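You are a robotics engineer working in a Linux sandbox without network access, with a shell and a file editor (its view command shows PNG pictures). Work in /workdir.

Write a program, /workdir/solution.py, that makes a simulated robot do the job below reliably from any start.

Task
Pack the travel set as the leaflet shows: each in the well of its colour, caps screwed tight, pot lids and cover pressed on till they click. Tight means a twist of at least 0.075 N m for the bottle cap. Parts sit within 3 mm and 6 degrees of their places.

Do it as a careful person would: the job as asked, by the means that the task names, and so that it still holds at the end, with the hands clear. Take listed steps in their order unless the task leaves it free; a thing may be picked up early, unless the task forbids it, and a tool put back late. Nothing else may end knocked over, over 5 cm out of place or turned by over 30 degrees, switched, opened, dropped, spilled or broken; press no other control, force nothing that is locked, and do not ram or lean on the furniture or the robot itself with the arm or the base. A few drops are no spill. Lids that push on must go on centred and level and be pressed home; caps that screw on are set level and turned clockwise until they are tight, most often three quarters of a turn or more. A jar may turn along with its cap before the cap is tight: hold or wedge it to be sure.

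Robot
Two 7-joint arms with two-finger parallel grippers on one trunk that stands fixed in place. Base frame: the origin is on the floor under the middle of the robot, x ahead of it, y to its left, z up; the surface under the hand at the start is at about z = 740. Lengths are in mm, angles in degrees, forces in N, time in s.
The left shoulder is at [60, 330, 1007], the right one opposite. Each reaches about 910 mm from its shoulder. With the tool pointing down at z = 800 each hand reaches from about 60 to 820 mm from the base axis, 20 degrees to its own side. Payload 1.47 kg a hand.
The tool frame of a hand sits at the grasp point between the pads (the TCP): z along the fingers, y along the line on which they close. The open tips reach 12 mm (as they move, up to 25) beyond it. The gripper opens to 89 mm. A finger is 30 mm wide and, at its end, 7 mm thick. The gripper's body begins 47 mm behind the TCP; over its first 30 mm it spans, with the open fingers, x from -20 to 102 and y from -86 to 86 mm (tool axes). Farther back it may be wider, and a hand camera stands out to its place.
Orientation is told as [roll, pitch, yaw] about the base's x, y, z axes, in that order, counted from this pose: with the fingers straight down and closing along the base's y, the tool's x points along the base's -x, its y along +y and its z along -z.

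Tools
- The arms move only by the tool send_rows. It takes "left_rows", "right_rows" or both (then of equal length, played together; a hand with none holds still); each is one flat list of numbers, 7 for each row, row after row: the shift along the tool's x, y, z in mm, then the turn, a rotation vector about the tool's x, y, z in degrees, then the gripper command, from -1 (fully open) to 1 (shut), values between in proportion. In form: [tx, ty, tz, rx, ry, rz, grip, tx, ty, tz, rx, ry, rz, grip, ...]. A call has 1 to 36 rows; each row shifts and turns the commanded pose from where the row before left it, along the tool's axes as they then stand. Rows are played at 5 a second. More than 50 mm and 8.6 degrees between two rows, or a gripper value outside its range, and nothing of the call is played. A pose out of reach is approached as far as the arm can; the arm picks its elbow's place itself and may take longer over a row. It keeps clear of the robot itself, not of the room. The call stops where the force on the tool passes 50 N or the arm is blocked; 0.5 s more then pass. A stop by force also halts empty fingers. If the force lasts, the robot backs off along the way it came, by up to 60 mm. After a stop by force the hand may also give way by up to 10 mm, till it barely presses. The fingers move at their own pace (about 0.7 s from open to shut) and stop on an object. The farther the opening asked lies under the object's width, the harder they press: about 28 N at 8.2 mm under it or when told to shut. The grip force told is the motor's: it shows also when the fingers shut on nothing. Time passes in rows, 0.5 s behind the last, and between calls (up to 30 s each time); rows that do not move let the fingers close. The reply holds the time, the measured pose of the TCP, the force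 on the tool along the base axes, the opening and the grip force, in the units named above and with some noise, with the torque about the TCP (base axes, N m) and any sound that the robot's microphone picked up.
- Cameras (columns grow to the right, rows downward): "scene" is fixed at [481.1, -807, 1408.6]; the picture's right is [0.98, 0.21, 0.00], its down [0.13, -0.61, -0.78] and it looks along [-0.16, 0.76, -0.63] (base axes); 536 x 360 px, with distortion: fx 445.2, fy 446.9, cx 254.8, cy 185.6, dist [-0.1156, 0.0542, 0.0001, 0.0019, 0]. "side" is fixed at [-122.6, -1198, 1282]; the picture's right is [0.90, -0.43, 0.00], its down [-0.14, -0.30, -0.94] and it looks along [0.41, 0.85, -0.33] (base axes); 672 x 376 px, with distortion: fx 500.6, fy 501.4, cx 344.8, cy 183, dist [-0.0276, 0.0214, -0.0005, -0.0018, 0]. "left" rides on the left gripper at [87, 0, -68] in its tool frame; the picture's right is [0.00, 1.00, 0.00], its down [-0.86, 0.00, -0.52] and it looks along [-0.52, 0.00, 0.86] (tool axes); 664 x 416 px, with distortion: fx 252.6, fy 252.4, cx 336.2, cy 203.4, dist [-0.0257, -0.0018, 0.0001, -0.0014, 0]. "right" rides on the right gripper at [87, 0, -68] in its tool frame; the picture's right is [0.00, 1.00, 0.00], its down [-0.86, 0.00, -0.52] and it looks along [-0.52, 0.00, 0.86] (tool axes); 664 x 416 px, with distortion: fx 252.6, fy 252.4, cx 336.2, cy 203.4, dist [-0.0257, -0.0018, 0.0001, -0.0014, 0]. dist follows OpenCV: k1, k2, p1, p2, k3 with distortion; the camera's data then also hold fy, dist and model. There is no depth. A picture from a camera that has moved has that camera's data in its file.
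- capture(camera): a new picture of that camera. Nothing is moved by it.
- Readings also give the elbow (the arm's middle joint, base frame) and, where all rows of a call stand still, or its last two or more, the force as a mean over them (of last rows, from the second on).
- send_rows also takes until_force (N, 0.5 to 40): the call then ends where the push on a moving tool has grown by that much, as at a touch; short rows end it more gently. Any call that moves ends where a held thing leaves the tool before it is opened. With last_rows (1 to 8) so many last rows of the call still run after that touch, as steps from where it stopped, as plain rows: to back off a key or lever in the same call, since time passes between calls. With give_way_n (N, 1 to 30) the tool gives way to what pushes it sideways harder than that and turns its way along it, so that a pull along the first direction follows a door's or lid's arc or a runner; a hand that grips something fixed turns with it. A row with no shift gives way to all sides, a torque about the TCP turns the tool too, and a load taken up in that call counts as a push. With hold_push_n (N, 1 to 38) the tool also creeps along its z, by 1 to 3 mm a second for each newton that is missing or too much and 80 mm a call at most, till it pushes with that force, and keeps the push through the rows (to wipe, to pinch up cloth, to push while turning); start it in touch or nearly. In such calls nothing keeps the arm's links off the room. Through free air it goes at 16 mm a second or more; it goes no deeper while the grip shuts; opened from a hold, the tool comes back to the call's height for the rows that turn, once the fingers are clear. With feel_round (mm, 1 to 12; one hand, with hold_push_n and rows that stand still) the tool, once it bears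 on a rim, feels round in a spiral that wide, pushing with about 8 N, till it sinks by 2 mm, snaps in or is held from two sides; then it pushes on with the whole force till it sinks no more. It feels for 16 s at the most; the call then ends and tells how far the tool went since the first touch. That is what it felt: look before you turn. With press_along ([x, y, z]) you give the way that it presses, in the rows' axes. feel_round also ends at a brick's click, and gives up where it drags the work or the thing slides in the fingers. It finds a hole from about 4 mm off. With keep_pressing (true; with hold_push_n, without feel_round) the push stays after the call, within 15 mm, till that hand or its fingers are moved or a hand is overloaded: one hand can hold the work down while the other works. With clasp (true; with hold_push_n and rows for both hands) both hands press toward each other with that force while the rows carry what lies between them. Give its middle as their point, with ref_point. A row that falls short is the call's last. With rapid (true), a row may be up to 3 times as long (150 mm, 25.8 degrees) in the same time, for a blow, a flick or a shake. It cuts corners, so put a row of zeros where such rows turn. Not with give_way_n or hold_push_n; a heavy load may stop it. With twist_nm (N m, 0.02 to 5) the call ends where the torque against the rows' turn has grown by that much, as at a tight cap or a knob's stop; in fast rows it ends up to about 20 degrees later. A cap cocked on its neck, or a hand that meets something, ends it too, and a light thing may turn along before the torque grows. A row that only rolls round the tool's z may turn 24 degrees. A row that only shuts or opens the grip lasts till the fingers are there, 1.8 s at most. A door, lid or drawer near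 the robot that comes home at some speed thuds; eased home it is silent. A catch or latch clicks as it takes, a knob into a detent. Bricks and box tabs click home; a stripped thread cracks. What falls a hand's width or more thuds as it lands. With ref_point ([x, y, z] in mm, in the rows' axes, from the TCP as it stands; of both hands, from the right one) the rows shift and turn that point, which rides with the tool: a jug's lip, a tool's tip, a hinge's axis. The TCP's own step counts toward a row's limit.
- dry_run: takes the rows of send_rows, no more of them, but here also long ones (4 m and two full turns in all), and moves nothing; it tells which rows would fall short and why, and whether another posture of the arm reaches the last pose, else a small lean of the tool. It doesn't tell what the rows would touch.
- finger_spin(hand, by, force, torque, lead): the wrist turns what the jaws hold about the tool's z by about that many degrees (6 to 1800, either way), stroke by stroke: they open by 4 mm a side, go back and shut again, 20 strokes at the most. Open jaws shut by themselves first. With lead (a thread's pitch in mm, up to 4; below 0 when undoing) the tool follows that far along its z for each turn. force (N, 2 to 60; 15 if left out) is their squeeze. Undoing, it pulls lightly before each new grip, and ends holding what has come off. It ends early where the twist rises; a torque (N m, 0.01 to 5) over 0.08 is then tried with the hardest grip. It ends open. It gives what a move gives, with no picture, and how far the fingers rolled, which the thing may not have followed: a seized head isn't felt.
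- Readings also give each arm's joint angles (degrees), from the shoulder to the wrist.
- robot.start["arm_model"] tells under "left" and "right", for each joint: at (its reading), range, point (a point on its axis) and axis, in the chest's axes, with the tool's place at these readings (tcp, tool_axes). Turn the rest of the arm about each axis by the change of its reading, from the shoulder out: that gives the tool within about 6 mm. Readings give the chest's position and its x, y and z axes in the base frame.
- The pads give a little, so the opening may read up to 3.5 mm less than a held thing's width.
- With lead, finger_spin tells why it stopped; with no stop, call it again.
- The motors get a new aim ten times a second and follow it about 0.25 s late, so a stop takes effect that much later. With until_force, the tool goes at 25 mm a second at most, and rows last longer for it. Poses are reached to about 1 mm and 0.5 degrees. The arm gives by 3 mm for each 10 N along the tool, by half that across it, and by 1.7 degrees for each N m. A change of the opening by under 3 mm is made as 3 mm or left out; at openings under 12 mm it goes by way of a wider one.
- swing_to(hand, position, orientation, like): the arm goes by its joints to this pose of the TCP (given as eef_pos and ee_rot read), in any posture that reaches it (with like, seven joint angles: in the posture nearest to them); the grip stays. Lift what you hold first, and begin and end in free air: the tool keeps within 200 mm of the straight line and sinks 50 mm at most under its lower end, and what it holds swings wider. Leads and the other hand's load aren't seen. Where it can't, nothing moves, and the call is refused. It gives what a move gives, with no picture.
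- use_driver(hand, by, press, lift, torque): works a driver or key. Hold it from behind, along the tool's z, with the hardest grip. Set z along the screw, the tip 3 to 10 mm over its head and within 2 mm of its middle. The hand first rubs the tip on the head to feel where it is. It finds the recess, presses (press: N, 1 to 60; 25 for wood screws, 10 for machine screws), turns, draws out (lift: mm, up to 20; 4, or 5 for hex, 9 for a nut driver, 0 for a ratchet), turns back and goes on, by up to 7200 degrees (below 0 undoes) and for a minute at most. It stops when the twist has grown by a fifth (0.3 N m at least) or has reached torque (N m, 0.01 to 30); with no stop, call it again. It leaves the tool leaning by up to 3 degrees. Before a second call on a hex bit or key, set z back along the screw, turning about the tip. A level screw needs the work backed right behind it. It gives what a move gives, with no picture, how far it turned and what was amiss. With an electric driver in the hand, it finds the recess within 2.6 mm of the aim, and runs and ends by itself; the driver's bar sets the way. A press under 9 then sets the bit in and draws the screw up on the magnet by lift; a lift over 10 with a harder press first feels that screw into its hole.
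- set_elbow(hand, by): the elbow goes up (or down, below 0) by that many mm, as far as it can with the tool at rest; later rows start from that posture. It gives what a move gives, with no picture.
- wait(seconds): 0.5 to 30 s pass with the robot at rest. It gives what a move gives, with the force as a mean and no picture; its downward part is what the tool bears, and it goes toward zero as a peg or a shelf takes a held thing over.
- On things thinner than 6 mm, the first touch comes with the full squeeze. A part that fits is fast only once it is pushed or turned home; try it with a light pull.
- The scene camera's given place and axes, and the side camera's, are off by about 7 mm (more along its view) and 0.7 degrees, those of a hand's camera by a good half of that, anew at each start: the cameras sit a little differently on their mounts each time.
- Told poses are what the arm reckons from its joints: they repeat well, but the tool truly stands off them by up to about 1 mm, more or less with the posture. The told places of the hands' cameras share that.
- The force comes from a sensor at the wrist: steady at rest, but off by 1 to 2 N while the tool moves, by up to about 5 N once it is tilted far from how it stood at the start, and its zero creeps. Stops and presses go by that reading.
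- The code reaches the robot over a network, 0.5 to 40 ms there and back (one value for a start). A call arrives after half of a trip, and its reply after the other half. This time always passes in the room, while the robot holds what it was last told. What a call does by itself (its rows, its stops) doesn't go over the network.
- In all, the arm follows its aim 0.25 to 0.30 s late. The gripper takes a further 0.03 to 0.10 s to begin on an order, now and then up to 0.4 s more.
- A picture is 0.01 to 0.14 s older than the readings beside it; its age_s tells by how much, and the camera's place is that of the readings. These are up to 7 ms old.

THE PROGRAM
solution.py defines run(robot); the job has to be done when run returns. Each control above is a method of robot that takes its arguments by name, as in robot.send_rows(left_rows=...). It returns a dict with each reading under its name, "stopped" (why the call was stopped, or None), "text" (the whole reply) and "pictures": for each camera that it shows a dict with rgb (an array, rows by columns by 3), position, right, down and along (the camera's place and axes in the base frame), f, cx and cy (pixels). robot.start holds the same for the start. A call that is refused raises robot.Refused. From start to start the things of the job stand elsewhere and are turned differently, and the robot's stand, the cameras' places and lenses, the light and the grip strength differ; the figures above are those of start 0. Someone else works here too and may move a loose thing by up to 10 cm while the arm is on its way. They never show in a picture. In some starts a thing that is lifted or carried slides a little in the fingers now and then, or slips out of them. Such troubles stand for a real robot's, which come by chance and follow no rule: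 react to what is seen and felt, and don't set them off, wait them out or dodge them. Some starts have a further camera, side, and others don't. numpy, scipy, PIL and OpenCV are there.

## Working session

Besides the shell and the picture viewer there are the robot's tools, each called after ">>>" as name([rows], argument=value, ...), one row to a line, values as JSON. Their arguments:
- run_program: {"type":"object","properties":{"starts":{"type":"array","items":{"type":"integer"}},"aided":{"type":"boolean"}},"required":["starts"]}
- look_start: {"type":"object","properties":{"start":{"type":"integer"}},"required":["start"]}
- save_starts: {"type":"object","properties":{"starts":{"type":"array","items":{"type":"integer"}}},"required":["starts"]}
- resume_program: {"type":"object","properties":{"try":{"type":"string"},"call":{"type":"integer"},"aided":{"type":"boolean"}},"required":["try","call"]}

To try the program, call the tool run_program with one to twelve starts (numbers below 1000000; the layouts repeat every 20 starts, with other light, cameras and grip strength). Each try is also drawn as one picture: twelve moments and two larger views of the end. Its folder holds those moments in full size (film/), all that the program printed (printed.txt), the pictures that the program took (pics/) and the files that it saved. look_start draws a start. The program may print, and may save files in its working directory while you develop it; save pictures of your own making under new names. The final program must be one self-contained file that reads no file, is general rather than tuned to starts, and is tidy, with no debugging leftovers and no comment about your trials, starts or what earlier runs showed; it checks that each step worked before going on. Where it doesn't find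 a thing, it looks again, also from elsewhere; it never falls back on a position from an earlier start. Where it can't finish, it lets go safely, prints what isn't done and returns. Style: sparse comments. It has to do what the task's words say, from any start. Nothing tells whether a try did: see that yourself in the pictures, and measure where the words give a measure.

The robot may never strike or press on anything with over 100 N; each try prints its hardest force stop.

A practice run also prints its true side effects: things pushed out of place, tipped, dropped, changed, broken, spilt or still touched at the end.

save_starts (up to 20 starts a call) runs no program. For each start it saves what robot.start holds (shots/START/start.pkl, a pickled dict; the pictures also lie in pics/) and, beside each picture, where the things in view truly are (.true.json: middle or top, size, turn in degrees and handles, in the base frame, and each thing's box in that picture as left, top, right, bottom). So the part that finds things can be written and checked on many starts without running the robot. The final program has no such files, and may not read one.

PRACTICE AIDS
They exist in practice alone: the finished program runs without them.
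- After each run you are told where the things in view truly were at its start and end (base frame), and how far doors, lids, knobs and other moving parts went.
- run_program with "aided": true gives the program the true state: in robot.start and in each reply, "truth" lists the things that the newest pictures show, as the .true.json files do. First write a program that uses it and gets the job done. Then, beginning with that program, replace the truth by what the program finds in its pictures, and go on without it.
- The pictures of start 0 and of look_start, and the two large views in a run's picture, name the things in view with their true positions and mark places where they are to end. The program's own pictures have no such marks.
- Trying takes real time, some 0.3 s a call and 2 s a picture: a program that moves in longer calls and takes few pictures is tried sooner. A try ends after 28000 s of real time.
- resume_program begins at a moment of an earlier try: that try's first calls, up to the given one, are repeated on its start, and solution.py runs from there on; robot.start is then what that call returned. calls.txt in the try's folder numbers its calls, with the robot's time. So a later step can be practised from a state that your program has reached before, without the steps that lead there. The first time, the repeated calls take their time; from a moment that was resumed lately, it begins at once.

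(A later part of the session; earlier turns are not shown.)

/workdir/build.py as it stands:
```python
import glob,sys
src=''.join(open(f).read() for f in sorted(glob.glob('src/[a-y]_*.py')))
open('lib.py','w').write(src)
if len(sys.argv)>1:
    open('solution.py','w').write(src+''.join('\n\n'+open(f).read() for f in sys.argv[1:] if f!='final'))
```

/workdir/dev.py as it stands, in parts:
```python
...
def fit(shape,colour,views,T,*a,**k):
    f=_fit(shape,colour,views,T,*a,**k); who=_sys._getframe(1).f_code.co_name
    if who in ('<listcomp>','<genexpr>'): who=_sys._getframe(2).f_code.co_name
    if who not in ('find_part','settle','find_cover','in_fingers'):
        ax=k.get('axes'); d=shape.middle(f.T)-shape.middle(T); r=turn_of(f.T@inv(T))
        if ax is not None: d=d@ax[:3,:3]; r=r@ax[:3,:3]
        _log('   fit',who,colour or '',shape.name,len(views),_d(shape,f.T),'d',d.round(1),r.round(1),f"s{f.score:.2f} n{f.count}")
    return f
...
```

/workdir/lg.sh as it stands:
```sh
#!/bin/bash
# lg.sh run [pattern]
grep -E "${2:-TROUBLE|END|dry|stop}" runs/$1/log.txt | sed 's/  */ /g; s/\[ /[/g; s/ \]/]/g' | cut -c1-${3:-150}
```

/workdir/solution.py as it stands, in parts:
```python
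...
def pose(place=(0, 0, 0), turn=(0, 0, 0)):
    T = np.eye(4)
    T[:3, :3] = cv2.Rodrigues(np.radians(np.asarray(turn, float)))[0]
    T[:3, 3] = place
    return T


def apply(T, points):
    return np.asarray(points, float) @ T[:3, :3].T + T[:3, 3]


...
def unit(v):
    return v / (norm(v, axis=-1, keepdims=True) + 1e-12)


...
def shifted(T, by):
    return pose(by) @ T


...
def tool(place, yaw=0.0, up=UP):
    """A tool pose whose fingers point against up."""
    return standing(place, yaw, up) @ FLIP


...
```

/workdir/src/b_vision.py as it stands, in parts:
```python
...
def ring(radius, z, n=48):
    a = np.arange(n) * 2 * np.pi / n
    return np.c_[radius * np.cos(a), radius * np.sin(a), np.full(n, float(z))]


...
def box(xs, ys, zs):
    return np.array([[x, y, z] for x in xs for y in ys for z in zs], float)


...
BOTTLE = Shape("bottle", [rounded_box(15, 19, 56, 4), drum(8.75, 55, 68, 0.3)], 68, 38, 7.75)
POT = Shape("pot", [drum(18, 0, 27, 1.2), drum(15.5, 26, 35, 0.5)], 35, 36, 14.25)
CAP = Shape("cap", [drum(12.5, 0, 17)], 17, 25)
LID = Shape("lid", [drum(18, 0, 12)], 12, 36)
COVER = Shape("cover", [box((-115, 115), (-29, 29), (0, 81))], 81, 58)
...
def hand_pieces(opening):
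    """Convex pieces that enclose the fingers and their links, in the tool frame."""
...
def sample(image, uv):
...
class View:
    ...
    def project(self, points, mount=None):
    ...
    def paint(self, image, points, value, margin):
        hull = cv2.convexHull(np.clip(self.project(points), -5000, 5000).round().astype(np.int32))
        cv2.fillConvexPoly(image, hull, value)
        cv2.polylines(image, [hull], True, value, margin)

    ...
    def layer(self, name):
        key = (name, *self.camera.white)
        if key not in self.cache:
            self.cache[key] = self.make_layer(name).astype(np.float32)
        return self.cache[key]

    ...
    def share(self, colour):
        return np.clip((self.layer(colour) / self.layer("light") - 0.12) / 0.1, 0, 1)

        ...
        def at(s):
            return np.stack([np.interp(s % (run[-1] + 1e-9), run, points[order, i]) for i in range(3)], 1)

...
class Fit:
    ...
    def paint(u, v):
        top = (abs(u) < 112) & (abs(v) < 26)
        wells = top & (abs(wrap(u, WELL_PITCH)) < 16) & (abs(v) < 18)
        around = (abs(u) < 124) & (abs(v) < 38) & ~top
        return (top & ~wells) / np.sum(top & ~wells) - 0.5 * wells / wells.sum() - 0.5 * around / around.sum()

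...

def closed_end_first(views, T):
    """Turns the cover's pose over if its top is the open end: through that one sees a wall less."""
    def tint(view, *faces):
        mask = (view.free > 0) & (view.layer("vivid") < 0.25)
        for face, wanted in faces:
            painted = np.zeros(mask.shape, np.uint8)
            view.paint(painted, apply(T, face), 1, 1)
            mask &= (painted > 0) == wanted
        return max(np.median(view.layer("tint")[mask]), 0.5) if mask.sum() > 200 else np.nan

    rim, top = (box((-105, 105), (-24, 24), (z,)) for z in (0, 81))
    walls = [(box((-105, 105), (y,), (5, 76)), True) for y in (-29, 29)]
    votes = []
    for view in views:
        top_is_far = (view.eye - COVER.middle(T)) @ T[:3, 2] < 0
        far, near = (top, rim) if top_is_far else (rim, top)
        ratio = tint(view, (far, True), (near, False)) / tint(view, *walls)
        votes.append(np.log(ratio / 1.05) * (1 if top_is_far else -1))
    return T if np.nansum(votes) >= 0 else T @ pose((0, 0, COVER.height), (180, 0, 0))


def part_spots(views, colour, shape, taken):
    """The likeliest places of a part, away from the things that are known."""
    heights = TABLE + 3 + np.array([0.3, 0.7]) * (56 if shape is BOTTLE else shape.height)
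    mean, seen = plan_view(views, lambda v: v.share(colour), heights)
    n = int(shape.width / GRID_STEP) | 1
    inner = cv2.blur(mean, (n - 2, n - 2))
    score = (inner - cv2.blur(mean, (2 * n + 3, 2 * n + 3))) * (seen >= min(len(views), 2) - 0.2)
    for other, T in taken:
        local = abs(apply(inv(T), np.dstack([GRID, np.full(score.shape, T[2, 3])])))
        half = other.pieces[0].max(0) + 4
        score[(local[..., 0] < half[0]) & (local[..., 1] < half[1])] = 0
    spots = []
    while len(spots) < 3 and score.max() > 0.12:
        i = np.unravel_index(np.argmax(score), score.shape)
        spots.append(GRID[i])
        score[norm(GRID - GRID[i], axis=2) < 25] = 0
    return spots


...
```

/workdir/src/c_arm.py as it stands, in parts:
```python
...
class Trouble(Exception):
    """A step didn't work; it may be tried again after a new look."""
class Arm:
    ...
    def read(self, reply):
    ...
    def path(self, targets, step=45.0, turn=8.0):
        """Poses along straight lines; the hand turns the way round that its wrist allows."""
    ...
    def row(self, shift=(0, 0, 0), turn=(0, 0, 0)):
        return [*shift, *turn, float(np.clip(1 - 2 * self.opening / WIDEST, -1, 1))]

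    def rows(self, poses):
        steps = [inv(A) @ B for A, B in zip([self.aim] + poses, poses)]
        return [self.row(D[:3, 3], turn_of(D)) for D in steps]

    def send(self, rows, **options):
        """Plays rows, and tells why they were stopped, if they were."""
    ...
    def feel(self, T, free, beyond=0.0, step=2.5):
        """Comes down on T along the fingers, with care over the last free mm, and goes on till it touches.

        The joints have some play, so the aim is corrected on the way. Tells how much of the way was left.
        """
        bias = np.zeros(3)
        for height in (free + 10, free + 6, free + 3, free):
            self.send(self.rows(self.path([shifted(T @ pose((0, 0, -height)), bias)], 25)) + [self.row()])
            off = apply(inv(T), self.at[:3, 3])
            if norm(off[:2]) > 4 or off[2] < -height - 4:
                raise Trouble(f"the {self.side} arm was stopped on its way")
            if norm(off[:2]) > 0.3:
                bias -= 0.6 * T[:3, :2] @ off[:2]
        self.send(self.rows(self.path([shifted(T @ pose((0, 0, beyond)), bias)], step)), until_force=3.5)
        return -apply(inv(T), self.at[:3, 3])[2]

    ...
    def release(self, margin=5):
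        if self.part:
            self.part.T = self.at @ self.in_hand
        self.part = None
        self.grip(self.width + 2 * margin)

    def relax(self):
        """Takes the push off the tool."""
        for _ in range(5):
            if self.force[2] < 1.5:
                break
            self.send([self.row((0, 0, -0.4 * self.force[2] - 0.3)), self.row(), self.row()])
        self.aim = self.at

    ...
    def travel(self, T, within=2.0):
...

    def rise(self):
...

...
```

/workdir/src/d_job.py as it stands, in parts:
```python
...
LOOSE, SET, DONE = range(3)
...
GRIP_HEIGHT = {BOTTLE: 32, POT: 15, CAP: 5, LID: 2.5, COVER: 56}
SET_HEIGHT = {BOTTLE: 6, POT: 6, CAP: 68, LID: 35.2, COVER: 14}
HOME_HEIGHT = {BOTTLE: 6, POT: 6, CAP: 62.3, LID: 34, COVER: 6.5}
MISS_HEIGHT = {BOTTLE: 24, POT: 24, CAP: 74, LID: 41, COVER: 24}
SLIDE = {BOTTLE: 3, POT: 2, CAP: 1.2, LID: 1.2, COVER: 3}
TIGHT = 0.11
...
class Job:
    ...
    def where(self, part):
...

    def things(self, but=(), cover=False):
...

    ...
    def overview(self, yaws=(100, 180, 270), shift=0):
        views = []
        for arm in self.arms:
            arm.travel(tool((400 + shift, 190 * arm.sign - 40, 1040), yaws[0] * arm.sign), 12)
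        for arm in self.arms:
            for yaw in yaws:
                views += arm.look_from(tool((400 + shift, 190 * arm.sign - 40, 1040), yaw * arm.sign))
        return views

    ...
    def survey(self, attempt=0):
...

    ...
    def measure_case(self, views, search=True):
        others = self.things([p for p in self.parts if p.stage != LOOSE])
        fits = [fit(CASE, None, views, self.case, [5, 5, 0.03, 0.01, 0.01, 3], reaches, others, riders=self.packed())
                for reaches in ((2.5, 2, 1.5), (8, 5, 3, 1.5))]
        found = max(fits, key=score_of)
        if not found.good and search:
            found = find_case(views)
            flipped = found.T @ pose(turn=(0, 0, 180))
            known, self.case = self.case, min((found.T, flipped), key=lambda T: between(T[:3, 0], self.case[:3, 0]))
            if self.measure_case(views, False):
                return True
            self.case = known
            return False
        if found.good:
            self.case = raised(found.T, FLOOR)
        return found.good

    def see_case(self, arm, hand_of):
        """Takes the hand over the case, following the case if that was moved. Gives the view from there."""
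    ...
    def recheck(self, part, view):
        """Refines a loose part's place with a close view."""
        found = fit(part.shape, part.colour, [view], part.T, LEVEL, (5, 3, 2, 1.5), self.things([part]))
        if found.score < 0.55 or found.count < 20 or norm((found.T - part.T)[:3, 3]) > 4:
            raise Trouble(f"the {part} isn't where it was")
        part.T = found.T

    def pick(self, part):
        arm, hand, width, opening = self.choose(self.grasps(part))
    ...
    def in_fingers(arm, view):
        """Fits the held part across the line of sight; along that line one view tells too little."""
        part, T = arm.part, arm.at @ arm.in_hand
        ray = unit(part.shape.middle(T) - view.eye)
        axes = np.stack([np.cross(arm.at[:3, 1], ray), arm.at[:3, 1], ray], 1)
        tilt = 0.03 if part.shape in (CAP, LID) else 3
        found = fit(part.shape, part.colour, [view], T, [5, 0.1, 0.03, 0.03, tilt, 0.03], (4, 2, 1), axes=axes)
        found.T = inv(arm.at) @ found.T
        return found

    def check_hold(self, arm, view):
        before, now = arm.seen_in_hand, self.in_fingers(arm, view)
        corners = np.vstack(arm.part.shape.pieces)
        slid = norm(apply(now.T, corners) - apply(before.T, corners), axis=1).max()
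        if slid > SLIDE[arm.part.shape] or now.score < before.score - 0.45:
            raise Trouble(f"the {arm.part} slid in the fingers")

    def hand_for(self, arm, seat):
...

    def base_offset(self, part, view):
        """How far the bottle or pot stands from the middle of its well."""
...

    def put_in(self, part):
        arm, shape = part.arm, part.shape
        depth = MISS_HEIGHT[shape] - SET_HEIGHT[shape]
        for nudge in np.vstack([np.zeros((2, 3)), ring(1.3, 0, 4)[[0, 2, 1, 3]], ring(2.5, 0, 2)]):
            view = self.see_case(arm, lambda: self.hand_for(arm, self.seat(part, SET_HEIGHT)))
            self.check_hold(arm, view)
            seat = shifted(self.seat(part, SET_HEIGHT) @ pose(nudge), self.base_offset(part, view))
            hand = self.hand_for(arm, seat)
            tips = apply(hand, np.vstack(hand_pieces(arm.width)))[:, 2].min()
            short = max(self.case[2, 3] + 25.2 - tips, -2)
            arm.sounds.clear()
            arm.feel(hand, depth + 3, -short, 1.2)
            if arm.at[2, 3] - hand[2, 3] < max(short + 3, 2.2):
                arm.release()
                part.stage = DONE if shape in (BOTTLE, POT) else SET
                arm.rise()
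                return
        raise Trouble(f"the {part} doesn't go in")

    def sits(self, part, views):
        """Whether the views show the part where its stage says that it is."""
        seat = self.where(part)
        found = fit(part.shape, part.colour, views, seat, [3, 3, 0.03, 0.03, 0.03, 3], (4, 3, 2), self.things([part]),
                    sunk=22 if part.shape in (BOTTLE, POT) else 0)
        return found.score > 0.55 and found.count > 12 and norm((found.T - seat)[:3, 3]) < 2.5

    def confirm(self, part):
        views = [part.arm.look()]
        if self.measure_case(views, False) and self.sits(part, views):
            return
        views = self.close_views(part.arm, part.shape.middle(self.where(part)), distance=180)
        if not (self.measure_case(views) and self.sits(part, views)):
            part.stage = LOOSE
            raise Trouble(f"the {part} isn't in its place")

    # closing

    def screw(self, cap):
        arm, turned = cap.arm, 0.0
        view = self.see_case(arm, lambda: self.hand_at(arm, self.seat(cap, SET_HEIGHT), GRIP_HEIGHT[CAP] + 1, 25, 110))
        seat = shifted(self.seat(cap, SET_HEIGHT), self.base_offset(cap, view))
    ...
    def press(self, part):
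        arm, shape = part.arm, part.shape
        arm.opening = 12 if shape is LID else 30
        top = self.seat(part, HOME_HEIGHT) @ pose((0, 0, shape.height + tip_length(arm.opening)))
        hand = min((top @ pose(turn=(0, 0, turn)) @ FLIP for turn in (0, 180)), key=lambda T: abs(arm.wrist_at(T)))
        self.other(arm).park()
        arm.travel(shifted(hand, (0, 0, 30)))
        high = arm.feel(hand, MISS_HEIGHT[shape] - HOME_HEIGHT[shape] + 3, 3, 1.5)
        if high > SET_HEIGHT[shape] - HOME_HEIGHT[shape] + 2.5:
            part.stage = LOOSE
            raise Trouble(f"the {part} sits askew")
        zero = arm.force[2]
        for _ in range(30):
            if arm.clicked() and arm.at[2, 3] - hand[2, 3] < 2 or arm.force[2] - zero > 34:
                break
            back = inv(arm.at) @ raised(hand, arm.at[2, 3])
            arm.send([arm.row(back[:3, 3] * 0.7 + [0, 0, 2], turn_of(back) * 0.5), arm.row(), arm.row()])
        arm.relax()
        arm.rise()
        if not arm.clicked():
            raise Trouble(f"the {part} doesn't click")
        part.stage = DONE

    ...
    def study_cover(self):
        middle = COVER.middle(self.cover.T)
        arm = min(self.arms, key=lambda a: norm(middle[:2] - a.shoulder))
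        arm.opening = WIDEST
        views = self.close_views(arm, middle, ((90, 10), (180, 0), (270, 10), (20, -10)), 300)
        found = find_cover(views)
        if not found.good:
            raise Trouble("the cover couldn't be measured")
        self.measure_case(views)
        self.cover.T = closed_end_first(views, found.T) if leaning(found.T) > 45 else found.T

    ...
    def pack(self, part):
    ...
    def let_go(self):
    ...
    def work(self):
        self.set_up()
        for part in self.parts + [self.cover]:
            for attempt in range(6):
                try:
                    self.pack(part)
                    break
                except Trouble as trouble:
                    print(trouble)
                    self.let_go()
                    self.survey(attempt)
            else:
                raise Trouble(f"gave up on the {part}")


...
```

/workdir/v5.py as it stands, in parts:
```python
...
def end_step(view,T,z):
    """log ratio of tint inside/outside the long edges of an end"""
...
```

```bash
cd /workdir && python - <<'EOF'
import re
def sub(f,a,b,n=1):
    s=open(f).read(); assert s.count(a)>=1,(f,a); open(f,'w').write(s.replace(a,b,n))
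def between_(f,a,b,new):
    s=open(f).read(); i=s.index(a); j=s.index(b,i); open(f,'w').write(s[:i]+new+s[j:])
V,A,J='src/b_vision.py','src/c_arm.py','src/d_job.py'
between_(V,'def closed_end_first','def part_spots','''def end_step(views, T, z):
    """How the tint changes across the long edges of one end of the cover: it drops where that end is open."""
    steps = []
    for view in views:
        within = np.zeros(view.free.shape, np.uint8)
        view.paint(within, apply(T, COVER.pieces[0]), 1, 1)
        within = cv2.erode(within, np.ones((5, 5), np.uint8)) & view.free & (view.layer("vivid") < 0.25)
        view.paint(within, apply(T, box((-115, 115), (-29, 29), (COVER.height - z,))), 0, 3)
        tint = cv2.blur(view.layer("tint"), (3, 3))
        for y in (-29, 29):
            edge, middle = (view.project(apply(T, box(np.arange(-100, 101, 2), (k,), (z,)))) for k in (y, 0))
            across = unit(edge[-1] - edge[0])[::-1] * [1, -1]
            room = (middle - edge) @ across
            for k in (3, 5, 7):
                inside, outside = (edge + np.sign(room)[:, None] * across * s for s in (k, -k))
                shown = (2 * abs(room) > k + 3) & (sample(within, inside) > 0) & (sample(within, outside) > 0)
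                steps += list(sample(tint, inside[shown]) - sample(tint, outside[shown]))
    return np.median(steps) if len(steps) > 20 else -2.0


def closed_end_up(views, T):
    """The cover's pose, turned over if its top is the open end."""
    if end_step(views, T, COVER.height) >= end_step(views, T, 0):
        return T
    return T @ pose((0, 0, COVER.height), (180, 0, 0))


''')
sub(J,'closed_end_first','closed_end_up')
sub(A,'''            self.send(self.rows(self.path([shifted(T @ pose((0, 0, -height)), bias)], 25)) + [self.row()])
''','''            rows = self.rows(self.path([shifted(T @ pose((0, 0, -height)), bias)], 25))
            self.send(rows + [self.row()], **({"until_force": 7} if len(rows) > 1 else {}))
''')
sub(J,'LID: 35.2, COVER: 14}','LID: 35.2, COVER: 7.6}')
sub(J,'SLIDE = {BOTTLE: 3, POT: 2, CAP: 1.2, LID: 1.2, COVER: 3}','''SLIDE = {BOTTLE: 3, POT: 2.5, CAP: 1.5, LID: 1.5, COVER: 3}
WIGGLE = {BOTTLE: [1] * 2 + [-1] * 4 + [1] * 2, POT: [6] * 3 + [-6] * 6 + [6] * 3, CAP: [6] * 4,
          LID: [6] * 3 + [-6] * 6 + [6] * 3, COVER: [0.3] * 2 + [-0.3] * 4 + [0.3] * 2}
NUDGES = [(0, 0), (0, 0), (1.5, 1.5), (-1.5, -1.5), (1.5, -1.5), (-1.5, 1.5), (3, 0), (-3, 0), (0, 3), (0, -3)]''')
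sub(J,'''        for arm in self.arms:
            arm.travel(tool((400 + shift''','''        for arm in sorted(self.arms, key=lambda a: a.sign * a.at[1, 3]):
            arm.travel(tool((400 + shift''')
sub(J,'now.score < before.score - 0.45','now.score < 0.35 * before.score')
sub(J,"[5, 0.1, 0.03, 0.03, tilt, 0.03], (4, 2, 1), axes=axes)","[5, 0.1, 0.03, 0.03, tilt, 0.03], (6, 3, 2, 1), axes=axes)")
between_(J,'    def put_in(self, part):','    def confirm','''    def put_in(self, part):
        arm, shape = part.arm, part.shape
        depth = (80 if shape is COVER else MISS_HEIGHT[shape]) - SET_HEIGHT[shape]
        for nudge in NUDGES:
            view = self.see_case(arm, lambda: self.hand_for(arm, self.seat(part, SET_HEIGHT)))
            self.check_hold(arm, view)
            seat = shifted(self.seat(part, SET_HEIGHT) @ pose((*nudge, 0)), self.base_offset(part, view))
            hand = self.hand_for(arm, seat)
            tips = apply(hand, np.vstack(hand_pieces(arm.width)))[:, 2].min()
            short = max(self.case[2, 3] + 25.2 - tips, -2)
            arm.sounds.clear()
            if arm.feel(hand, depth + 3, -short, 1.2) > depth + 4 or shape is COVER and arm.at[2, 3] > hand[2, 3] + 25:
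                raise Trouble(f"something is in the way of the {part}")
            if self.work_in(arm, hand[2, 3] + (8 if shape is COVER else max(short + 3, 2.2))):
                arm.release()
                part.stage = DONE if shape in (BOTTLE, POT) else SET
                arm.rise()
                return
        raise Trouble(f"the {part} doesn't go in")

    @staticmethod
    def work_in(arm, low_enough):
        """Pushes and twists lightly, so that the chamfers lead a part that has met the rim."""
        for turns in ([0] * 6, WIGGLE[arm.part.shape]):
            if arm.at[2, 3] > low_enough:
                arm.send([arm.row(turn=(0, 0, turn)) for turn in turns], hold_push_n=4 if arm.part.shape is COVER else 6)
        went_in = arm.at[2, 3] <= low_enough
        arm.relax()
        return went_in

    def sits(self, part, views):
        """Whether the views show the part where its stage says that it is."""
        seat = self.where(part)
        if part.base:
            below = part.base.shape
            foil = apply(self.where(part.base), np.vstack([ring(below.foil * k, below.height) for k in (0.3, 0.8)]))
            shown = [(sample(v.share(part.colour), v.project(foil)), sample(v.free, v.project(foil))) for v in views]
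            return sum(np.sum(share * free) for share, free in shown) > 0.8 * max(sum(np.sum(f) for _, f in shown), 30)
        found = fit(part.shape, part.colour, views, seat, [3, 3, 0.03, 0.03, 0.03, 3], (4, 3, 2),
                    *((), 0) if part.shape is COVER else (self.things([part]), None), sunk=22)
        return found.score > 0.5 and found.count > 12 and norm((found.T - seat)[:3, 3]) < 3

''')
sub(J,"""                    *((), 0) if part.shape is COVER else (self.things([part]), None), sunk=22)""","""                    () if part.shape is COVER else self.things([part]), sunk=22)""")
sub(J,'''        if high > SET_HEIGHT[shape] - HOME_HEIGHT[shape] + 2.5:''','''        if high > (11 if shape is COVER else 3.7):''')
sub(J,'''            for attempt in range(6):
                try:
                    self.pack(part)
                    break
                except Trouble as trouble:
                    print(trouble)
                    self.let_go()
                    self.survey(attempt)
''','''            for attempt in range(7):
                try:
                    if attempt:
                        self.let_go()
                        self.survey(attempt - 1)
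                    self.pack(part)
                    break
                except Trouble as trouble:
                    print(trouble)
''')
sub(J,'''            raise Trouble(f"the {part} isn't where it was")
        part.T = found.T
''','''            raise Trouble(f"the {part} isn't where it was")
        if part.shape is not COVER or norm((found.T - part.T)[:3, 3]) > 2:
            part.T = found.T
''')
sub(J,'''        if found.good:
            arm.in_hand = inv(arm.at) @ found.T
        arm.seen''','''        if found.good and part.shape is not COVER:
            arm.in_hand = inv(arm.at) @ found.T
        arm.seen''')
EOF
python build.py dev.py && python -c "import ast;ast.parse(open('solution.py').read())"
```

```text
(no output)
```

>>> run_program(starts=[3,4,6,7,11,14,5,8], aided=true)

```text
start 3: the program ran to its end; ended at 306 s after 244 calls; force stops 0; side effects: none; picture: runs/023_start3/film.png
truly, at the start (base frame, mm): travel case middle [455.0, -41.0, 758.0], turned -95.0 degrees; travel bottle middle [370.0, -93.0, 780.0], turned -95.0 degrees; cream pot middle [374.0, 213.0, 757.0], turned 3.0 degrees; travel bottle middle [383.0, -228.0, 774.0], turned 43.0 degrees; cream pot middle [379.0, -156.0, 763.0], turned -95.0 degrees; travel bottle middle [372.0, -6.0, 780.0], turned 9.0 degrees; bottle cap middle [425.0, 209.0, 748.0], turned 1.0 degrees; pot lid middle [498.0, 158.0, 746.0], turned -160.0 degrees; bottle cap middle [289.0, -103.0, 754.0], turned -152.0 degrees; pot lid middle [297.0, 111.0, 751.0], turned 92.0 degrees; bottle cap middle [281.0, -206.0, 748.0], turned -64.0 degrees; case cover middle [542.0, -49.0, 786.0], turned -95.0 degrees; black work board middle [430.0, -38.0, 743.0],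 turned -95.0 degrees; yellow t-shirt middle [382.0, -502.0, 763.0], its own corners (two of the hem, then the upper outer ends) [[293.0, -522.0, 742.0], [363.0, -581.0, 755.0], [437.0, -590.0, 751.0], [347.0, -401.0, 741.0]], the middle of its top edge [489.0, -535.0, 754.0], 24% lying open; travel leaflet middle [760.0, -69.0, 873.0], turned -107.0 degrees
truly, at the end (base frame, mm): travel case middle [455.0, -41.0, 758.0], turned -95.0 degrees; travel bottle middle [399.0, 114.0, 761.0], turned 64.0 degrees; cream pot middle [374.0, 213.0, 757.0], turned 3.0 degrees; travel bottle middle [383.0, -228.0, 774.0], turned 43.0 degrees; cream pot middle [379.0, -156.0, 763.0], turned -95.0 degrees; travel bottle middle [372.0, -6.0, 780.0], turned 9.0 degrees; bottle cap middle [425.0, 209.0, 748.0], turned 1.0 degrees; pot lid middle [498.0, 158.0, 746.0], turned -160.0 degrees; bottle cap middle [289.0, -103.0, 754.0], turned -152.0 degrees; pot lid middle [297.0, 111.0, 751.0], turned 92.0 degrees; bottle cap middle [281.0, -206.0, 748.0], turned -64.0 degrees; case cover middle [542.0, -49.0, 786.0], turned -95.0 degrees; yellow t-shirt middle [382.0, -502.0, 763.0], its own corners (two of the hem, then the upper outer ends) [[293.0, -522.0, 742.0], [363.0, -581.0, 755.0], [437.0, -590.0, 751.0], [347.0, -401.0, 741.0]], the middle of its top edge [489.0, -535.0, 754.0], 24% lying open; folded white t-shirt middle [618.0, -514.0, 770.0], turned -89.0 degrees; folded teal t-shirt middle [624.0, -508.0, 750.0], turned -91.0 degrees
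the pink bottle slid in the fingers
the pink bottle slipped out of the fingers
the pink bottle wasn't found
the pink bottle wasn't found
the pink bottle wasn't found
the pink bottle wasn't found
the pink bottle wasn't found
Not done: gave up on the pink bottle

start 4: the program ran to its end; ended at 919 s after 619 calls; force stops 0; side effects: none; picture: runs/023_start4/film.png
truly, at the start (base frame, mm): travel case middle [453.0, -15.0, 758.0], turned -90.0 degrees; travel bottle middle [360.0, -116.0, 780.0], turned -12.0 degrees; cream pot middle [361.0, 208.0, 757.0], turned 84.0 degrees; travel bottle middle [381.0, 7.0, 780.0], turned 101.0 degrees; cream pot middle [464.0, -176.0, 761.0], turned -150.0 degrees; travel bottle middle [428.0, -263.0, 774.0], turned -53.0 degrees; bottle cap middle [466.0, 132.0, 754.0], turned 49.0 degrees; pot lid middle [293.0, 13.0, 752.0], turned -114.0 degrees; bottle cap middle [310.0, -135.0, 754.0], turned -90.0 degrees; pot lid middle [278.0, 136.0, 749.0], turned 174.0 degrees; bottle cap middle [276.0, -79.0, 752.0], turned -122.0 degrees; case cover middle [540.0, -15.0, 786.0], turned -90.0 degrees; black work board middle [428.0, -15.0, 743.0], turned -90.0 degrees; travel leaflet middle [728.0, -105.0, 873.0], turned -93.0 degrees
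truly, at the end (base frame, mm): travel case middle [459.0, -17.0, 758.0], turned -93.0 degrees; travel bottle middle [464.0, 69.0, 786.0], turned -95.0 degrees; cream pot middle [461.0, 27.0, 769.0], turned 23.0 degrees; travel bottle middle [459.0, -16.0, 786.0], turned 85.0 degrees; cream pot middle [457.0, -60.0, 769.0], turned -82.0 degrees; travel bottle middle [455.0, -102.0, 786.0], turned -95.0 degrees; bottle cap middle [464.0, 69.0, 817.0], turned 32.0 degrees; pot lid middle [461.0, 27.0, 786.0], turned -160.0 degrees; bottle cap middle [459.0, -16.0, 817.0], turned -41.0 degrees; pot lid middle [457.0, -60.0, 786.0], turned 131.0 degrees; bottle cap middle [455.0, -102.0, 817.0], turned -83.0 degrees; case cover middle [459.0, -17.0, 792.0], turned -93.0 degrees; yellow t-shirt middle [382.0, -502.0, 763.0], its own corners (two of the hem, then the upper outer ends) [[293.0, -522.0, 742.0], [363.0, -581.0, 755.0], [437.0, -590.0, 751.0], [347.0, -401.0, 741.0]], the middle of its top edge [489.0, -535.0, 754.0], 24% lying open; folded white t-shirt middle [618.0, -514.0, 770.0], turned -89.0 degrees; folded teal t-shirt middle [624.0, -508.0, 750.0], turned -91.0 degrees
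the pink bottle slid in the fingers

start 6: the program ran to its end; ended at 921 s after 627 calls; force stops 0; side effects: none; picture: runs/023_start6/film.png
truly, at the start (base frame, mm): travel case middle [403.0, -65.0, 758.0], turned -90.0 degrees; travel bottle middle [367.0, -258.0, 774.0], turned 112.0 degrees; cream pot middle [328.0, 70.0, 763.0], turned -117.0 degrees; travel bottle middle [309.0, -131.0, 780.0], turned 93.0 degrees; cream pot middle [431.0, -214.0, 763.0], turned 12.0 degrees; travel bottle middle [323.0, -65.0, 780.0], turned -90.0 degrees; bottle cap middle [296.0, 151.0, 748.0], turned -170.0 degrees; pot lid middle [237.0, -94.0, 752.0], turned 150.0 degrees; bottle cap middle [259.0, -197.0, 754.0], turned -111.0 degrees; pot lid middle [260.0, -5.0, 752.0], turned -90.0 degrees; bottle cap middle [249.0, 143.0, 748.0], turned -60.0 degrees; case cover middle [490.0, -65.0, 786.0], turned -90.0 degrees; black work board middle [378.0, -65.0, 743.0], turned -90.0 degrees; travel leaflet middle [640.0, -12.0, 873.0], turned -89.0 degrees
truly, at the end (base frame, mm): travel case middle [410.0, -64.0, 758.0], turned -92.0 degrees; travel bottle middle [412.0, 22.0, 786.0], turned 86.0 degrees; cream pot middle [410.0, -21.0, 769.0], turned -136.0 degrees; travel bottle middle [410.0, -64.0, 786.0], turned 86.0 degrees; cream pot middle [408.0, -107.0, 769.0], turned 34.0 degrees; travel bottle middle [407.0, -149.0, 786.0], turned -94.0 degrees; bottle cap middle [412.0, 22.0, 817.0], turned 130.0 degrees; pot lid middle [410.0, -21.0, 786.0], turned -173.0 degrees; bottle cap middle [410.0, -64.0, 817.0], turned -52.0 degrees; pot lid middle [408.0, -107.0, 786.0], turned -58.0 degrees; bottle cap middle [407.0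, -149.0, 817.0], turned -102.0 degrees; case cover middle [410.0, -64.0, 792.0], turned -92.0 degrees; yellow t-shirt middle [332.0, -552.0, 763.0], its own corners (two of the hem, then the upper outer ends) [[243.0, -572.0, 742.0], [313.0, -631.0, 755.0], [388.0, -640.0, 751.0], [297.0, -451.0, 741.0]], the middle of its top edge [439.0, -585.0, 754.0], 24% lying open; folded white t-shirt middle [568.0, -564.0, 770.0], turned -89.0 degrees; folded teal t-shirt middle [574.0, -558.0, 750.0], turned -91.0 degrees
the fingers missed the purple lid
the cover slid in the fingers

start 7: the program ran to its end; ended at 767 s after 505 calls; force stops 0; side effects: none; picture: runs/023_start7/film.png
truly, at the start (base frame, mm): travel case middle [405.0, 69.0, 758.0], turned -86.0 degrees; travel bottle middle [315.0, -14.0, 780.0], turned -169.0 degrees; cream pot middle [247.0, 182.0, 763.0], turned 83.0 degrees; travel bottle middle [323.0, 95.0, 780.0], turned -90.0 degrees; cream pot middle [393.0, -149.0, 757.0], turned 157.0 degrees; travel bottle middle [323.0, 35.0, 780.0], turned -90.0 degrees; bottle cap middle [259.0, -64.0, 754.0], turned 96.0 degrees; pot lid middle [248.0, 247.0, 746.0], turned -10.0 degrees; bottle cap middle [245.0, -201.0, 748.0], turned -36.0 degrees; pot lid middle [237.0, 102.0, 752.0], turned 33.0 degrees; bottle cap middle [357.0, 241.0, 748.0], turned -61.0 degrees; case cover middle [490.0, 35.0, 786.0], turned -90.0 degrees; travel leaflet middle [696.0, -48.0, 873.0], turned -78.0 degrees; black work board middle [378.0, 35.0, 743.0], turned -90.0 degrees; yellow t-shirt middle [332.0, -452.0, 763.0], its own corners (two of the hem, then the upper outer ends) [[243.0, -472.0, 742.0], [313.0, -531.0, 755.0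], [387.0, -540.0, 751.0], [297.0, -351.0, 741.0]], the middle of its top edge [439.0, -485.0, 754.0], 24% lying open; folded white t-shirt middle [568.0, -464.0, 770.0], turned -89.0 degrees
truly, at the end (base frame, mm): travel case middle [414.0, 72.0, 758.0], turned -87.0 degrees; travel bottle middle [410.0, 158.0, 786.0], turned -90.0 degrees; cream pot middle [412.0, 115.0, 769.0], turned 106.0 degrees; travel bottle middle [414.0, 72.0, 786.0], turned -89.0 degrees; cream pot middle [416.0, 30.0, 769.0], turned -105.0 degrees; travel bottle middle [418.0, -14.0, 786.0], turned -90.0 degrees; bottle cap middle [410.0, 158.0, 817.0], turned 136.0 degrees; pot lid middle [412.0, 115.0, 787.0], turned 5.0 degrees; bottle cap middle [414.0, 72.0, 817.0], turned -57.0 degrees; pot lid middle [416.0, 30.0, 786.0], turned -6.0 degrees; bottle cap middle [418.0, -14.0, 817.0], turned -151.0 degrees; case cover middle [414.0, 72.0, 792.0], turned -87.0 degrees; yellow t-shirt middle [332.0, -452.0, 763.0], its own corners (two of the hem, then the upper outer ends) [[243.0, -472.0, 742.0], [313.0, -531.0, 755.0], [387.0, -540.0, 751.0], [297.0, -351.0, 741.0]], the middle of its top edge [439.0, -485.0, 754.0], 24% lying open; folded white t-shirt middle [568.0, -464.0, 770.0], turned -89.0 degrees; folded teal t-shirt middle [574.0, -458.0, 750.0], turned -91.0 degrees

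start 11: the program ran to its end; ended at 839 s after 549 calls; force stops 0; side effects: none; picture: runs/023_start11/film.png
truly, at the start (base frame, mm): travel case middle [403.0, -121.0, 758.0], turned -89.0 degrees; travel bottle middle [415.0, -342.0, 774.0], turned -42.0 degrees; cream pot middle [264.0, 90.0, 757.0], turned 128.0 degrees; travel bottle middle [332.0, -143.0, 780.0], turned -96.0 degrees; cream pot middle [300.0, -335.0, 757.0], turned 95.0 degrees; travel bottle middle [428.0, -269.0, 780.0], turned -106.0 degrees; bottle cap middle [241.0, -6.0, 754.0], turned -14.0 degrees; pot lid middle [406.0, 109.0, 746.0], turned -1.0 degrees; bottle cap middle [258.0, -212.0, 754.0], turned 32.0 degrees; pot lid middle [403.0, 32.0, 751.0], turned -83.0 degrees; bottle cap middle [322.0, -3.0, 754.0], turned -107.0 degrees; case cover middle [490.0, -120.0, 786.0], turned -89.0 degrees; travel leaflet middle [669.0, -35.0, 873.0], turned -87.0 degrees; black work board middle [378.0, -121.0, 743.0], turned -89.0 degrees
truly, at the end (base frame, mm): travel case middle [408.0, -120.0, 758.0], turned -88.0 degrees; travel bottle middle [405.0, -34.0, 786.0], turned 90.0 degrees; cream pot middle [406.0, -76.0, 769.0], turned 79.0 degrees; travel bottle middle [408.0, -120.0, 786.0], turned -90.0 degrees; cream pot middle [409.0, -163.0, 769.0], turned -177.0 degrees; travel bottle middle [412.0, -206.0, 786.0], turned -90.0 degrees; bottle cap middle [405.0, -34.0, 817.0], turned 23.0 degrees; pot lid middle [406.0, -76.0, 786.0], turned -60.0 degrees; bottle cap middle [408.0, -120.0, 817.0], turned 12.0 degrees; pot lid middle [409.0, -163.0, 786.0], turned -70.0 degrees; bottle cap middle [412.0, -206.0, 817.0], turned -119.0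 degrees; case cover middle [408.0, -120.0, 792.0], turned -88.0 degrees; yellow t-shirt middle [332.0, -602.0, 763.0], its own corners (two of the hem, then the upper outer ends) [[243.0, -622.0, 742.0], [313.0, -681.0, 755.0], [388.0, -690.0, 751.0], [297.0, -501.0, 741.0]], the middle of its top edge [439.0, -635.0, 754.0], 24% lying open; folded white t-shirt middle [568.0, -614.0, 770.0], turned -89.0 degrees; folded teal t-shirt middle [575.0, -608.0, 750.0], turned -91.0 degrees

start 14: the program ran to its end; ended at 911 s after 604 calls; force stops 0; side effects: none; picture: runs/023_start14/film.png
truly, at the start (base frame, mm): travel case middle [453.0, -115.0, 758.0], turned -90.0 degrees; travel bottle middle [377.0, -90.0, 780.0], turned 7.0 degrees; cream pot middle [302.0, -114.0, 763.0], turned 51.0 degrees; travel bottle middle [318.0, -181.0, 780.0], turned 178.0 degrees; cream pot middle [340.0, -237.0, 763.0], turned -180.0 degrees; travel bottle middle [339.0, -312.0, 774.0], turned 102.0 degrees; bottle cap middle [318.0, 41.0, 753.0], turned 47.0 degrees; pot lid middle [519.0, 42.0, 750.0], turned 66.0 degrees; bottle cap middle [278.0, -236.0, 753.0], turned 119.0 degrees; pot lid middle [474.0, 135.0, 746.0], turned 132.0 degrees; bottle cap middle [302.0, -57.0, 754.0], turned 129.0 degrees; case cover middle [540.0, -115.0, 786.0], turned -90.0 degrees; black work board middle [428.0, -115.0, 743.0], turned -90.0 degrees; travel leaflet middle [753.0, -68.0, 873.0], turned -95.0 degrees
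truly, at the end (base frame, mm): travel case middle [451.0, -111.0, 758.0], turned -91.0 degrees; travel bottle middle [452.0, -24.0, 786.0], turned 87.0 degrees; cream pot middle [451.0, -68.0, 769.0], turned 106.0 degrees; travel bottle middle [451.0, -111.0, 786.0], turned -93.0 degrees; cream pot middle [450.0, -153.0, 769.0], turned -62.0 degrees; travel bottle middle [450.0, -196.0, 786.0], turned 87.0 degrees; bottle cap middle [452.0, -24.0, 817.0], turned 66.0 degrees; pot lid middle [451.0, -68.0, 786.0], turned 20.0 degrees; bottle cap middle [451.0, -111.0, 817.0], turned 35.0 degrees; pot lid middle [450.0, -153.0, 786.0], turned 70.0 degrees; bottle cap middle [450.0, -196.0, 817.0], turned 166.0 degrees; case cover middle [451.0, -111.0, 792.0], turned -91.0 degrees; yellow t-shirt middle [382.0, -602.0, 763.0], its own corners (two of the hem, then the upper outer ends) [[293.0, -622.0, 742.0], [363.0, -681.0, 755.0], [438.0, -690.0, 751.0], [347.0, -501.0, 741.0]], the middle of its top edge [489.0, -635.0, 754.0], 24% lying open; folded white t-shirt middle [618.0, -614.0, 770.0], turned -89.0 degrees; folded teal t-shirt middle [625.0, -608.0, 750.0], turned -91.0 degrees
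the fingers missed the yellow lid

start 5: the program ran to its end; ended at 893 s after 600 calls; force stops 0; side effects: none; picture: runs/023_start5/film.png
truly, at the start (base frame, mm): travel case middle [453.0, -115.0, 758.0], turned -90.0 degrees; travel bottle middle [358.0, -330.0, 774.0], turned 98.0 degrees; cream pot middle [342.0, 96.0, 757.0], turned -135.0 degrees; travel bottle middle [377.0, -179.0, 780.0], turned -139.0 degrees; cream pot middle [477.0, -367.0, 757.0], turned 154.0 degrees; travel bottle middle [373.0, -115.0, 780.0], turned -90.0 degrees; bottle cap middle [369.0, 19.0, 754.0], turned -35.0 degrees; pot lid middle [301.0, -155.0, 752.0], turned 151.0 degrees; bottle cap middle [284.0, -245.0, 754.0], turned -117.0 degrees; pot lid middle [310.0, -55.0, 752.0], turned -90.0 degrees; bottle cap middle [381.0, -43.0, 754.0], turned -61.0 degrees; case cover middle [565.0, -161.0, 775.0], turned -83.0 degrees; black work board middle [428.0, -115.0, 743.0], turned -90.0 degrees; travel leaflet middle [749.0, -176.0, 873.0], turned -86.0 degrees; yellow t-shirt middle [382.0, -602.0, 763.0], its own corners (two of the hem, then the upper outer ends) [[293.0, -622.0, 742.0], [363.0, -681.0, 755.0], [437.0, -690.0, 751.0], [347.0, -501.0, 741.0]], the middle of its top edge [489.0, -635.0, 754.0], 24% lying open; folded white t-shirt middle [618.0, -614.0, 770.0], turned -89.0 degrees
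truly, at the end (base frame, mm): travel case middle [454.0, -120.0, 758.0], turned -92.0 degrees; travel bottle middle [457.0, -34.0, 786.0], turned 86.0 degrees; cream pot middle [455.0, -78.0, 769.0], turned 173.0 degrees; travel bottle middle [454.0, -120.0, 786.0], turned -95.0 degrees; cream pot middle [452.0, -164.0, 769.0], turned -103.0 degrees; travel bottle middle [450.0, -206.0, 786.0], turned -94.0 degrees; bottle cap middle [457.0, -34.0, 817.0], turned 5.0 degrees; pot lid middle [455.0, -78.0, 786.0], turned -150.0 degrees; bottle cap middle [454.0, -120.0, 817.0], turned -47.0 degrees; pot lid middle [452.0, -164.0, 786.0], turned -46.0 degrees; bottle cap middle [450.0, -206.0, 817.0], turned -165.0 degrees; case cover middle [454.0, -120.0, 792.0], turned 88.0 degrees; yellow t-shirt middle [382.0, -602.0, 763.0], its own corners (two of the hem, then the upper outer ends) [[293.0, -622.0, 742.0], [363.0, -681.0, 755.0], [437.0, -690.0, 751.0], [347.0, -501.0, 741.0]], the middle of its top edge [489.0, -635.0, 754.0], 24% lying open; folded white t-shirt middle [618.0, -614.0, 770.0], turned -89.0 degrees; folded teal t-shirt middle [624.0, -609.0, 750.0], turned -91.0 degrees
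the green cap slid in the fingers

start 8: the program ran to its end; ended at 847 s after 546 calls; force stops 0; side effects: none; picture: runs/023_start8/film.png
truly, at the start (base frame, mm): travel case middle [453.0, -65.0, 758.0], turned -90.0 degrees; travel bottle middle [496.0, -286.0, 774.0], turned 93.0 degrees; cream pot middle [355.0, 12.0, 763.0], turned -76.0 degrees; travel bottle middle [341.0, -112.0, 780.0], turned 81.0 degrees; cream pot middle [343.0, -202.0, 763.0], turned 111.0 degrees; travel bottle middle [400.0, -279.0, 774.0], turned 34.0 degrees; bottle cap middle [289.0, -283.0, 748.0], turned -179.0 degrees; pot lid middle [313.0, 146.0, 746.0], turned -21.0 degrees; bottle cap middle [294.0, -187.0, 754.0], turned 93.0 degrees; pot lid middle [302.0, -16.0, 752.0], turned 87.0 degrees; bottle cap middle [444.0, 142.0, 748.0], turned -112.0 degrees; case cover middle [562.0, -33.0, 775.0], turned 91.0 degrees; black work board middle [428.0, -65.0, 743.0], turned -90.0 degrees; yellow t-shirt middle [382.0, -552.0, 763.0], its own corners (two of the hem, then the upper outer ends) [[293.0, -572.0, 742.0], [363.0, -631.0, 755.0], [438.0, -640.0, 751.0], [347.0, -451.0, 741.0]], the middle of its top edge [489.0, -585.0, 754.0], 24% lying open; folded white t-shirt middle [618.0, -564.0, 770.0], turned -89.0 degrees; folded teal t-shirt middle [624.0, -558.0, 750.0], turned -91.0 degrees
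truly, at the end (base frame, mm): travel case middle [453.0, -62.0, 758.0], turned -90.0 degrees; travel bottle middle [452.0, 24.0, 786.0], turned 88.0 degrees; cream pot middle [452.0, -18.0, 769.0], turned -117.0 degrees; travel bottle middle [453.0, -62.0, 786.0], turned 88.0 degrees; cream pot middle [453.0, -105.0, 769.0], turned 179.0 degrees; travel bottle middle [453.0, -147.0, 786.0], turned 88.0 degrees; bottle cap middle [452.0, 24.0, 817.0], turned 163.0 degrees; pot lid middle [452.0, -18.0, 786.0], turned -71.0 degrees; bottle cap middle [453.0, -62.0, 817.0], turned 174.0 degrees; pot lid middle [453.0, -105.0, 786.0], turned 118.0 degrees; bottle cap middle [453.0, -147.0, 817.0], turned -175.0 degrees; case cover middle [453.0, -62.0, 792.0], turned 90.0 degrees; yellow t-shirt middle [382.0, -552.0, 763.0], its own corners (two of the hem, then the upper outer ends) [[293.0, -572.0, 742.0], [363.0, -631.0, 755.0], [438.0, -640.0, 751.0], [347.0, -451.0, 741.0]], the middle of its top edge [489.0, -585.0, 754.0], 24% lying open; folded white t-shirt middle [618.0, -564.0, 770.0], turned -89.0 degrees; folded teal t-shirt middle [624.0, -558.0, 750.0], turned -91.0 degrees
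```

```bash
cd /workdir && ./lg.sh 023_start3 "." 170 | awk -F'[][ ]' '$2>46 && $2<100' | grep -v "found\|measure_case" | head -30; awk '$1>=55 && $1<=66' runs/023_start3/calls_full.txt | cut -c1-250; for s in 4 6 14 5; do echo == $s; grep -B7 -A0 TROUBLE runs/023_start$s/log.txt | grep -v measure_case | sed 's/  */ /g' | cut -c1-150; done
```

```text
[49 68s] fit recheck pink bottle 1 [369.6 -93.3 780.] y84.8 t0.0 d [-0.5 -0.1 0.] [-0. -0. 0.1] s0.99 n122
[54 76s] feel pick right [369.2 -93.3 802.4] left -0.3 off [-0.4 -0.] [-0.2 0.3 0.1]
[55 77s] take pink bottle right w30.0 yaw 175 j7 42.8 [0.4 -0. 22.3]
[56 77s] TRUE held pink bottle off [0.4 -0.5 0.] tilt 0 est 0
[56 77s] fit learn_hold pink bottle 1 [368.8 -93.4 780.] y84.8 t0.0 d [-0.7 0. -0.] [0. 0. -0.] s0.93 n92
[59 81s] TRUE held pink bottle off [1.5 -0.2 3.5] tilt 0 est 0
[59 81s] HOLD pink bottle slid 3.1 s0.92>0.95
[59 81s] TROUBLE the pink bottle slid in the fingers
[68 95s] feel set_aside right [372.3 77.4 805.5] left 3.6 off [0.2 -0.1] [0.1 0.7 0.3]
[71 98s] TRUE new travel bottle [373.0, 77.0, 780.0] tilt 0
[71 98s] fit set_aside pink bottle 1 [372.5 77.3 780.] y84.9 t0.0 d [0.4 -0.1 0.] [-0. -0. 0.1] s1.00 n115
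[91 120s] PACK pink bottle
[95 129s] fit recheck pink bottle 1 [373. 78.1 780.] y84.7 t0.0 d [-0.3 0.6 0.] [-0. 0. -0.1] s0.98 n119
55 send_rows right grip<take<w [369.1, -93.4, 802.3] [0.0, 0.2, 174.8] F[-0.2, 0.3, 0.3] M[-0.06, -0.02, 0.0] w30.0 f27.5 j[39.8, 2.4, -2.3, 145.4, -0.1, 32.1, 42.8]  
56 capture right _lk<learn_hold<pick 
57 send_rows right move<pick<pack [369.4, -93.3, 822.1] [0.0, 0.2, 174.8] F[0.2, 0.3, -0.6] M[-0.05, 0.04, 0.0] w30.0 f27.9 j[39.7, -0.7, -2.2, 144.7, -0.3, 35.8, 43.0]  
58 send_rows right move<travel<see_case [462.7, 43.9, 901.8] [0.0, 0.2, 174.8] F[0.1, 0.2, -0.6] M[-0.04, 0.02, 0.0] w30.0 f28.1 j[44.3, 18.5, -1.6, 104.1, 0.4, 57.2, 47.8]  
59 capture right _lk<see_case<put_in 
60 send_rows left grip<let_go<work [309.4, 480.4, 1020.5] [0.0, 0.0, -160.2] F[0.3, 0.3, 0.0] M[-0.05, 0.02, 0.01] w88.8 f0.0 j[-50.2, -38.8, 14.6, 140.6, 9.3, 77.4, -20.9]  
61 send_rows left move<rise<let_go [309.4, 480.4, 1020.5] [0.0, 0.0, -160.2] F[0.4, 0.4, 0.1] M[-0.07, 0.04, 0.01] w88.8 f0.0 j[-50.2, -38.8, 14.6, 140.6, 9.3, 77.4, -20.9]  
62 send_rows right move<rise<let_go [462.7, 43.7, 902.8] [0.0, 0.2, 174.8] F[0.1, 0.3, -0.6] M[-0.05, 0.03, 0.0] w30.0 f28.2 j[44.3, 18.4, -1.6, 104.1, 0.4, 57.4, 47.9]  
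63 send_rows right move<travel<set_aside [371.7, 76.8, 902.6] [0.0, 0.2, 174.8] F[0.0, 0.3, -0.4] M[-0.05, 0.02, 0.0] w30.0 f28.3 j[50.5, 11.9, 2.2, 113.2, -0.8, 54.8, 58.4]  
64 send_rows right feel<w<set_aside [372.0, 77.4, 842.3] [0.1, 0.2, 174.8] F[0.1, 0.3, -0.3] M[-0.05, 0.03, 0.0] w30.0 f27.5 j[50.3, 17.2, 2.4, 116.8, -1.2, 45.9, 58.7]  
65 send_rows right feel<w<set_aside [372.4, 77.3, 838.0] [0.0, 0.2, 174.8] F[-0.1, 0.1, -0.4] M[-0.03, 0.0, 0.01] w30.0 f28.4 j[50.3, 17.7, 2.4, 117.0, -1.3, 45.3, 58.7]  
66 send_rows right feel<w<set_aside [372.6, 77.4, 835.1] [0.0, 0.2, 174.8] F[0.0, 0.4, -0.5] M[-0.06, 0.01, 0.0] w30.0 f28.0 j[50.3, 18.0, 2.4, 117.1, -1.3, 44.9, 58.7]  
== 4
[59 82s] HOLD pink bottle slid 0.3 s0.77>0.97
[64 92s] feel put_in right [453.9 71.8 812.2] left 4.9 off [-0. -0.4] [-0.4 -0.2 0.3]
[70 100s] TRUE held pink bottle off [0.3 0.3 4.2] tilt 0 est 0
[70 100s] HOLD pink bottle slid 3.9 s0.77>0.70
[70 100s] TROUBLE the pink bottle slid in the fingers
== 6
[421 636s] feel press right [415.1 -18.4 819.8] left 2.9 off [0.2 0.5] [-0.3 0.3 1.3]
[428 644s] ['heard: snap'] ['press', 'pack', '_p']
[434 650s] PACK purple lid
[437 653s] fit recheck purple lid 1 [263.1 -3.7 752. ] y-11.4 t0.0 d [ 1.4 0.7 -0. ] [-0. 0. 3.9] s0.98 n61
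[442 662s] feel pick right [262.6 -2.8 773.1] left 0.4 off [ 0.6 -0.8] [-0.1 0. 0.9]
[443 663s] TROUBLE the fingers missed the purple lid
--
[527 774s] take cover right w58.0 yaw -90 j7 -55.4 [-32.1 0. 38. ]
[528 774s] TRUE held cover off [-0.8 -1.2 -1.6] tilt 0 est 0
[528 774s] fit learn_hold cover 1 [495.4 -64.8 785.4] y-90.2 t0.1 d [-0.6 0.2 -0. ] [ 0. -0. 0.] s0.52 n55
[531 777s] TRUE held cover off [-1.4 -0.9 -1.7] tilt 0 est 0
[531 777s] HOLD cover slid 10.0 s0.64>0.69
[531 777s] TROUBLE the cover slid in the fingers
== 14
[398 621s] feel put_in right [ 452. -155.3 807.2] left 15.9 off [-0.4 0. ] [ 0.5 0. -0.2]
[403 627s] fit sits purple pot 1 [ 451.7 -155.3 769.5] y-91.3 t0.0 d [-0.2 -0. -0. ] [ 0. 0. -0.] s1.00 n46
[403 627s] PACK yellow lid
[406 630s] fit recheck yellow lid 1 [519.8 41.8 750.6] y38.5 t16.6 d [ 1.2 0.2 -0. ] [ 0. -0. 37.2] s0.86 n50
[411 638s] feel pick right [515. 47.3 775.8] left 0.8 off [0.2 0.4] [0.3 0.2 0.1]
[412 639s] TROUBLE the fingers missed the yellow lid
== 5
[259 393s] take green cap right w24.8 yaw -28 j7 -104.3 [-0.1 0. 21.5]
[260 393s] TRUE held green cap off [ 0.6 -0.5 -0.5] tilt 0 est 0
[260 393s] fit learn_hold green cap 1 [382.6 -41.7 754.5] y-27.7 t0.0 d [0.2 0. 0. ] [-0. 0. 0.] s0.82 n32
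[263 397s] TRUE held green cap off [ 0.3 0.2 -3.4] tilt 0 est 0
[263 397s] HOLD green cap slid 2.6 s0.82>0.92
[263 397s] TROUBLE the green cap slid in the fingers
```

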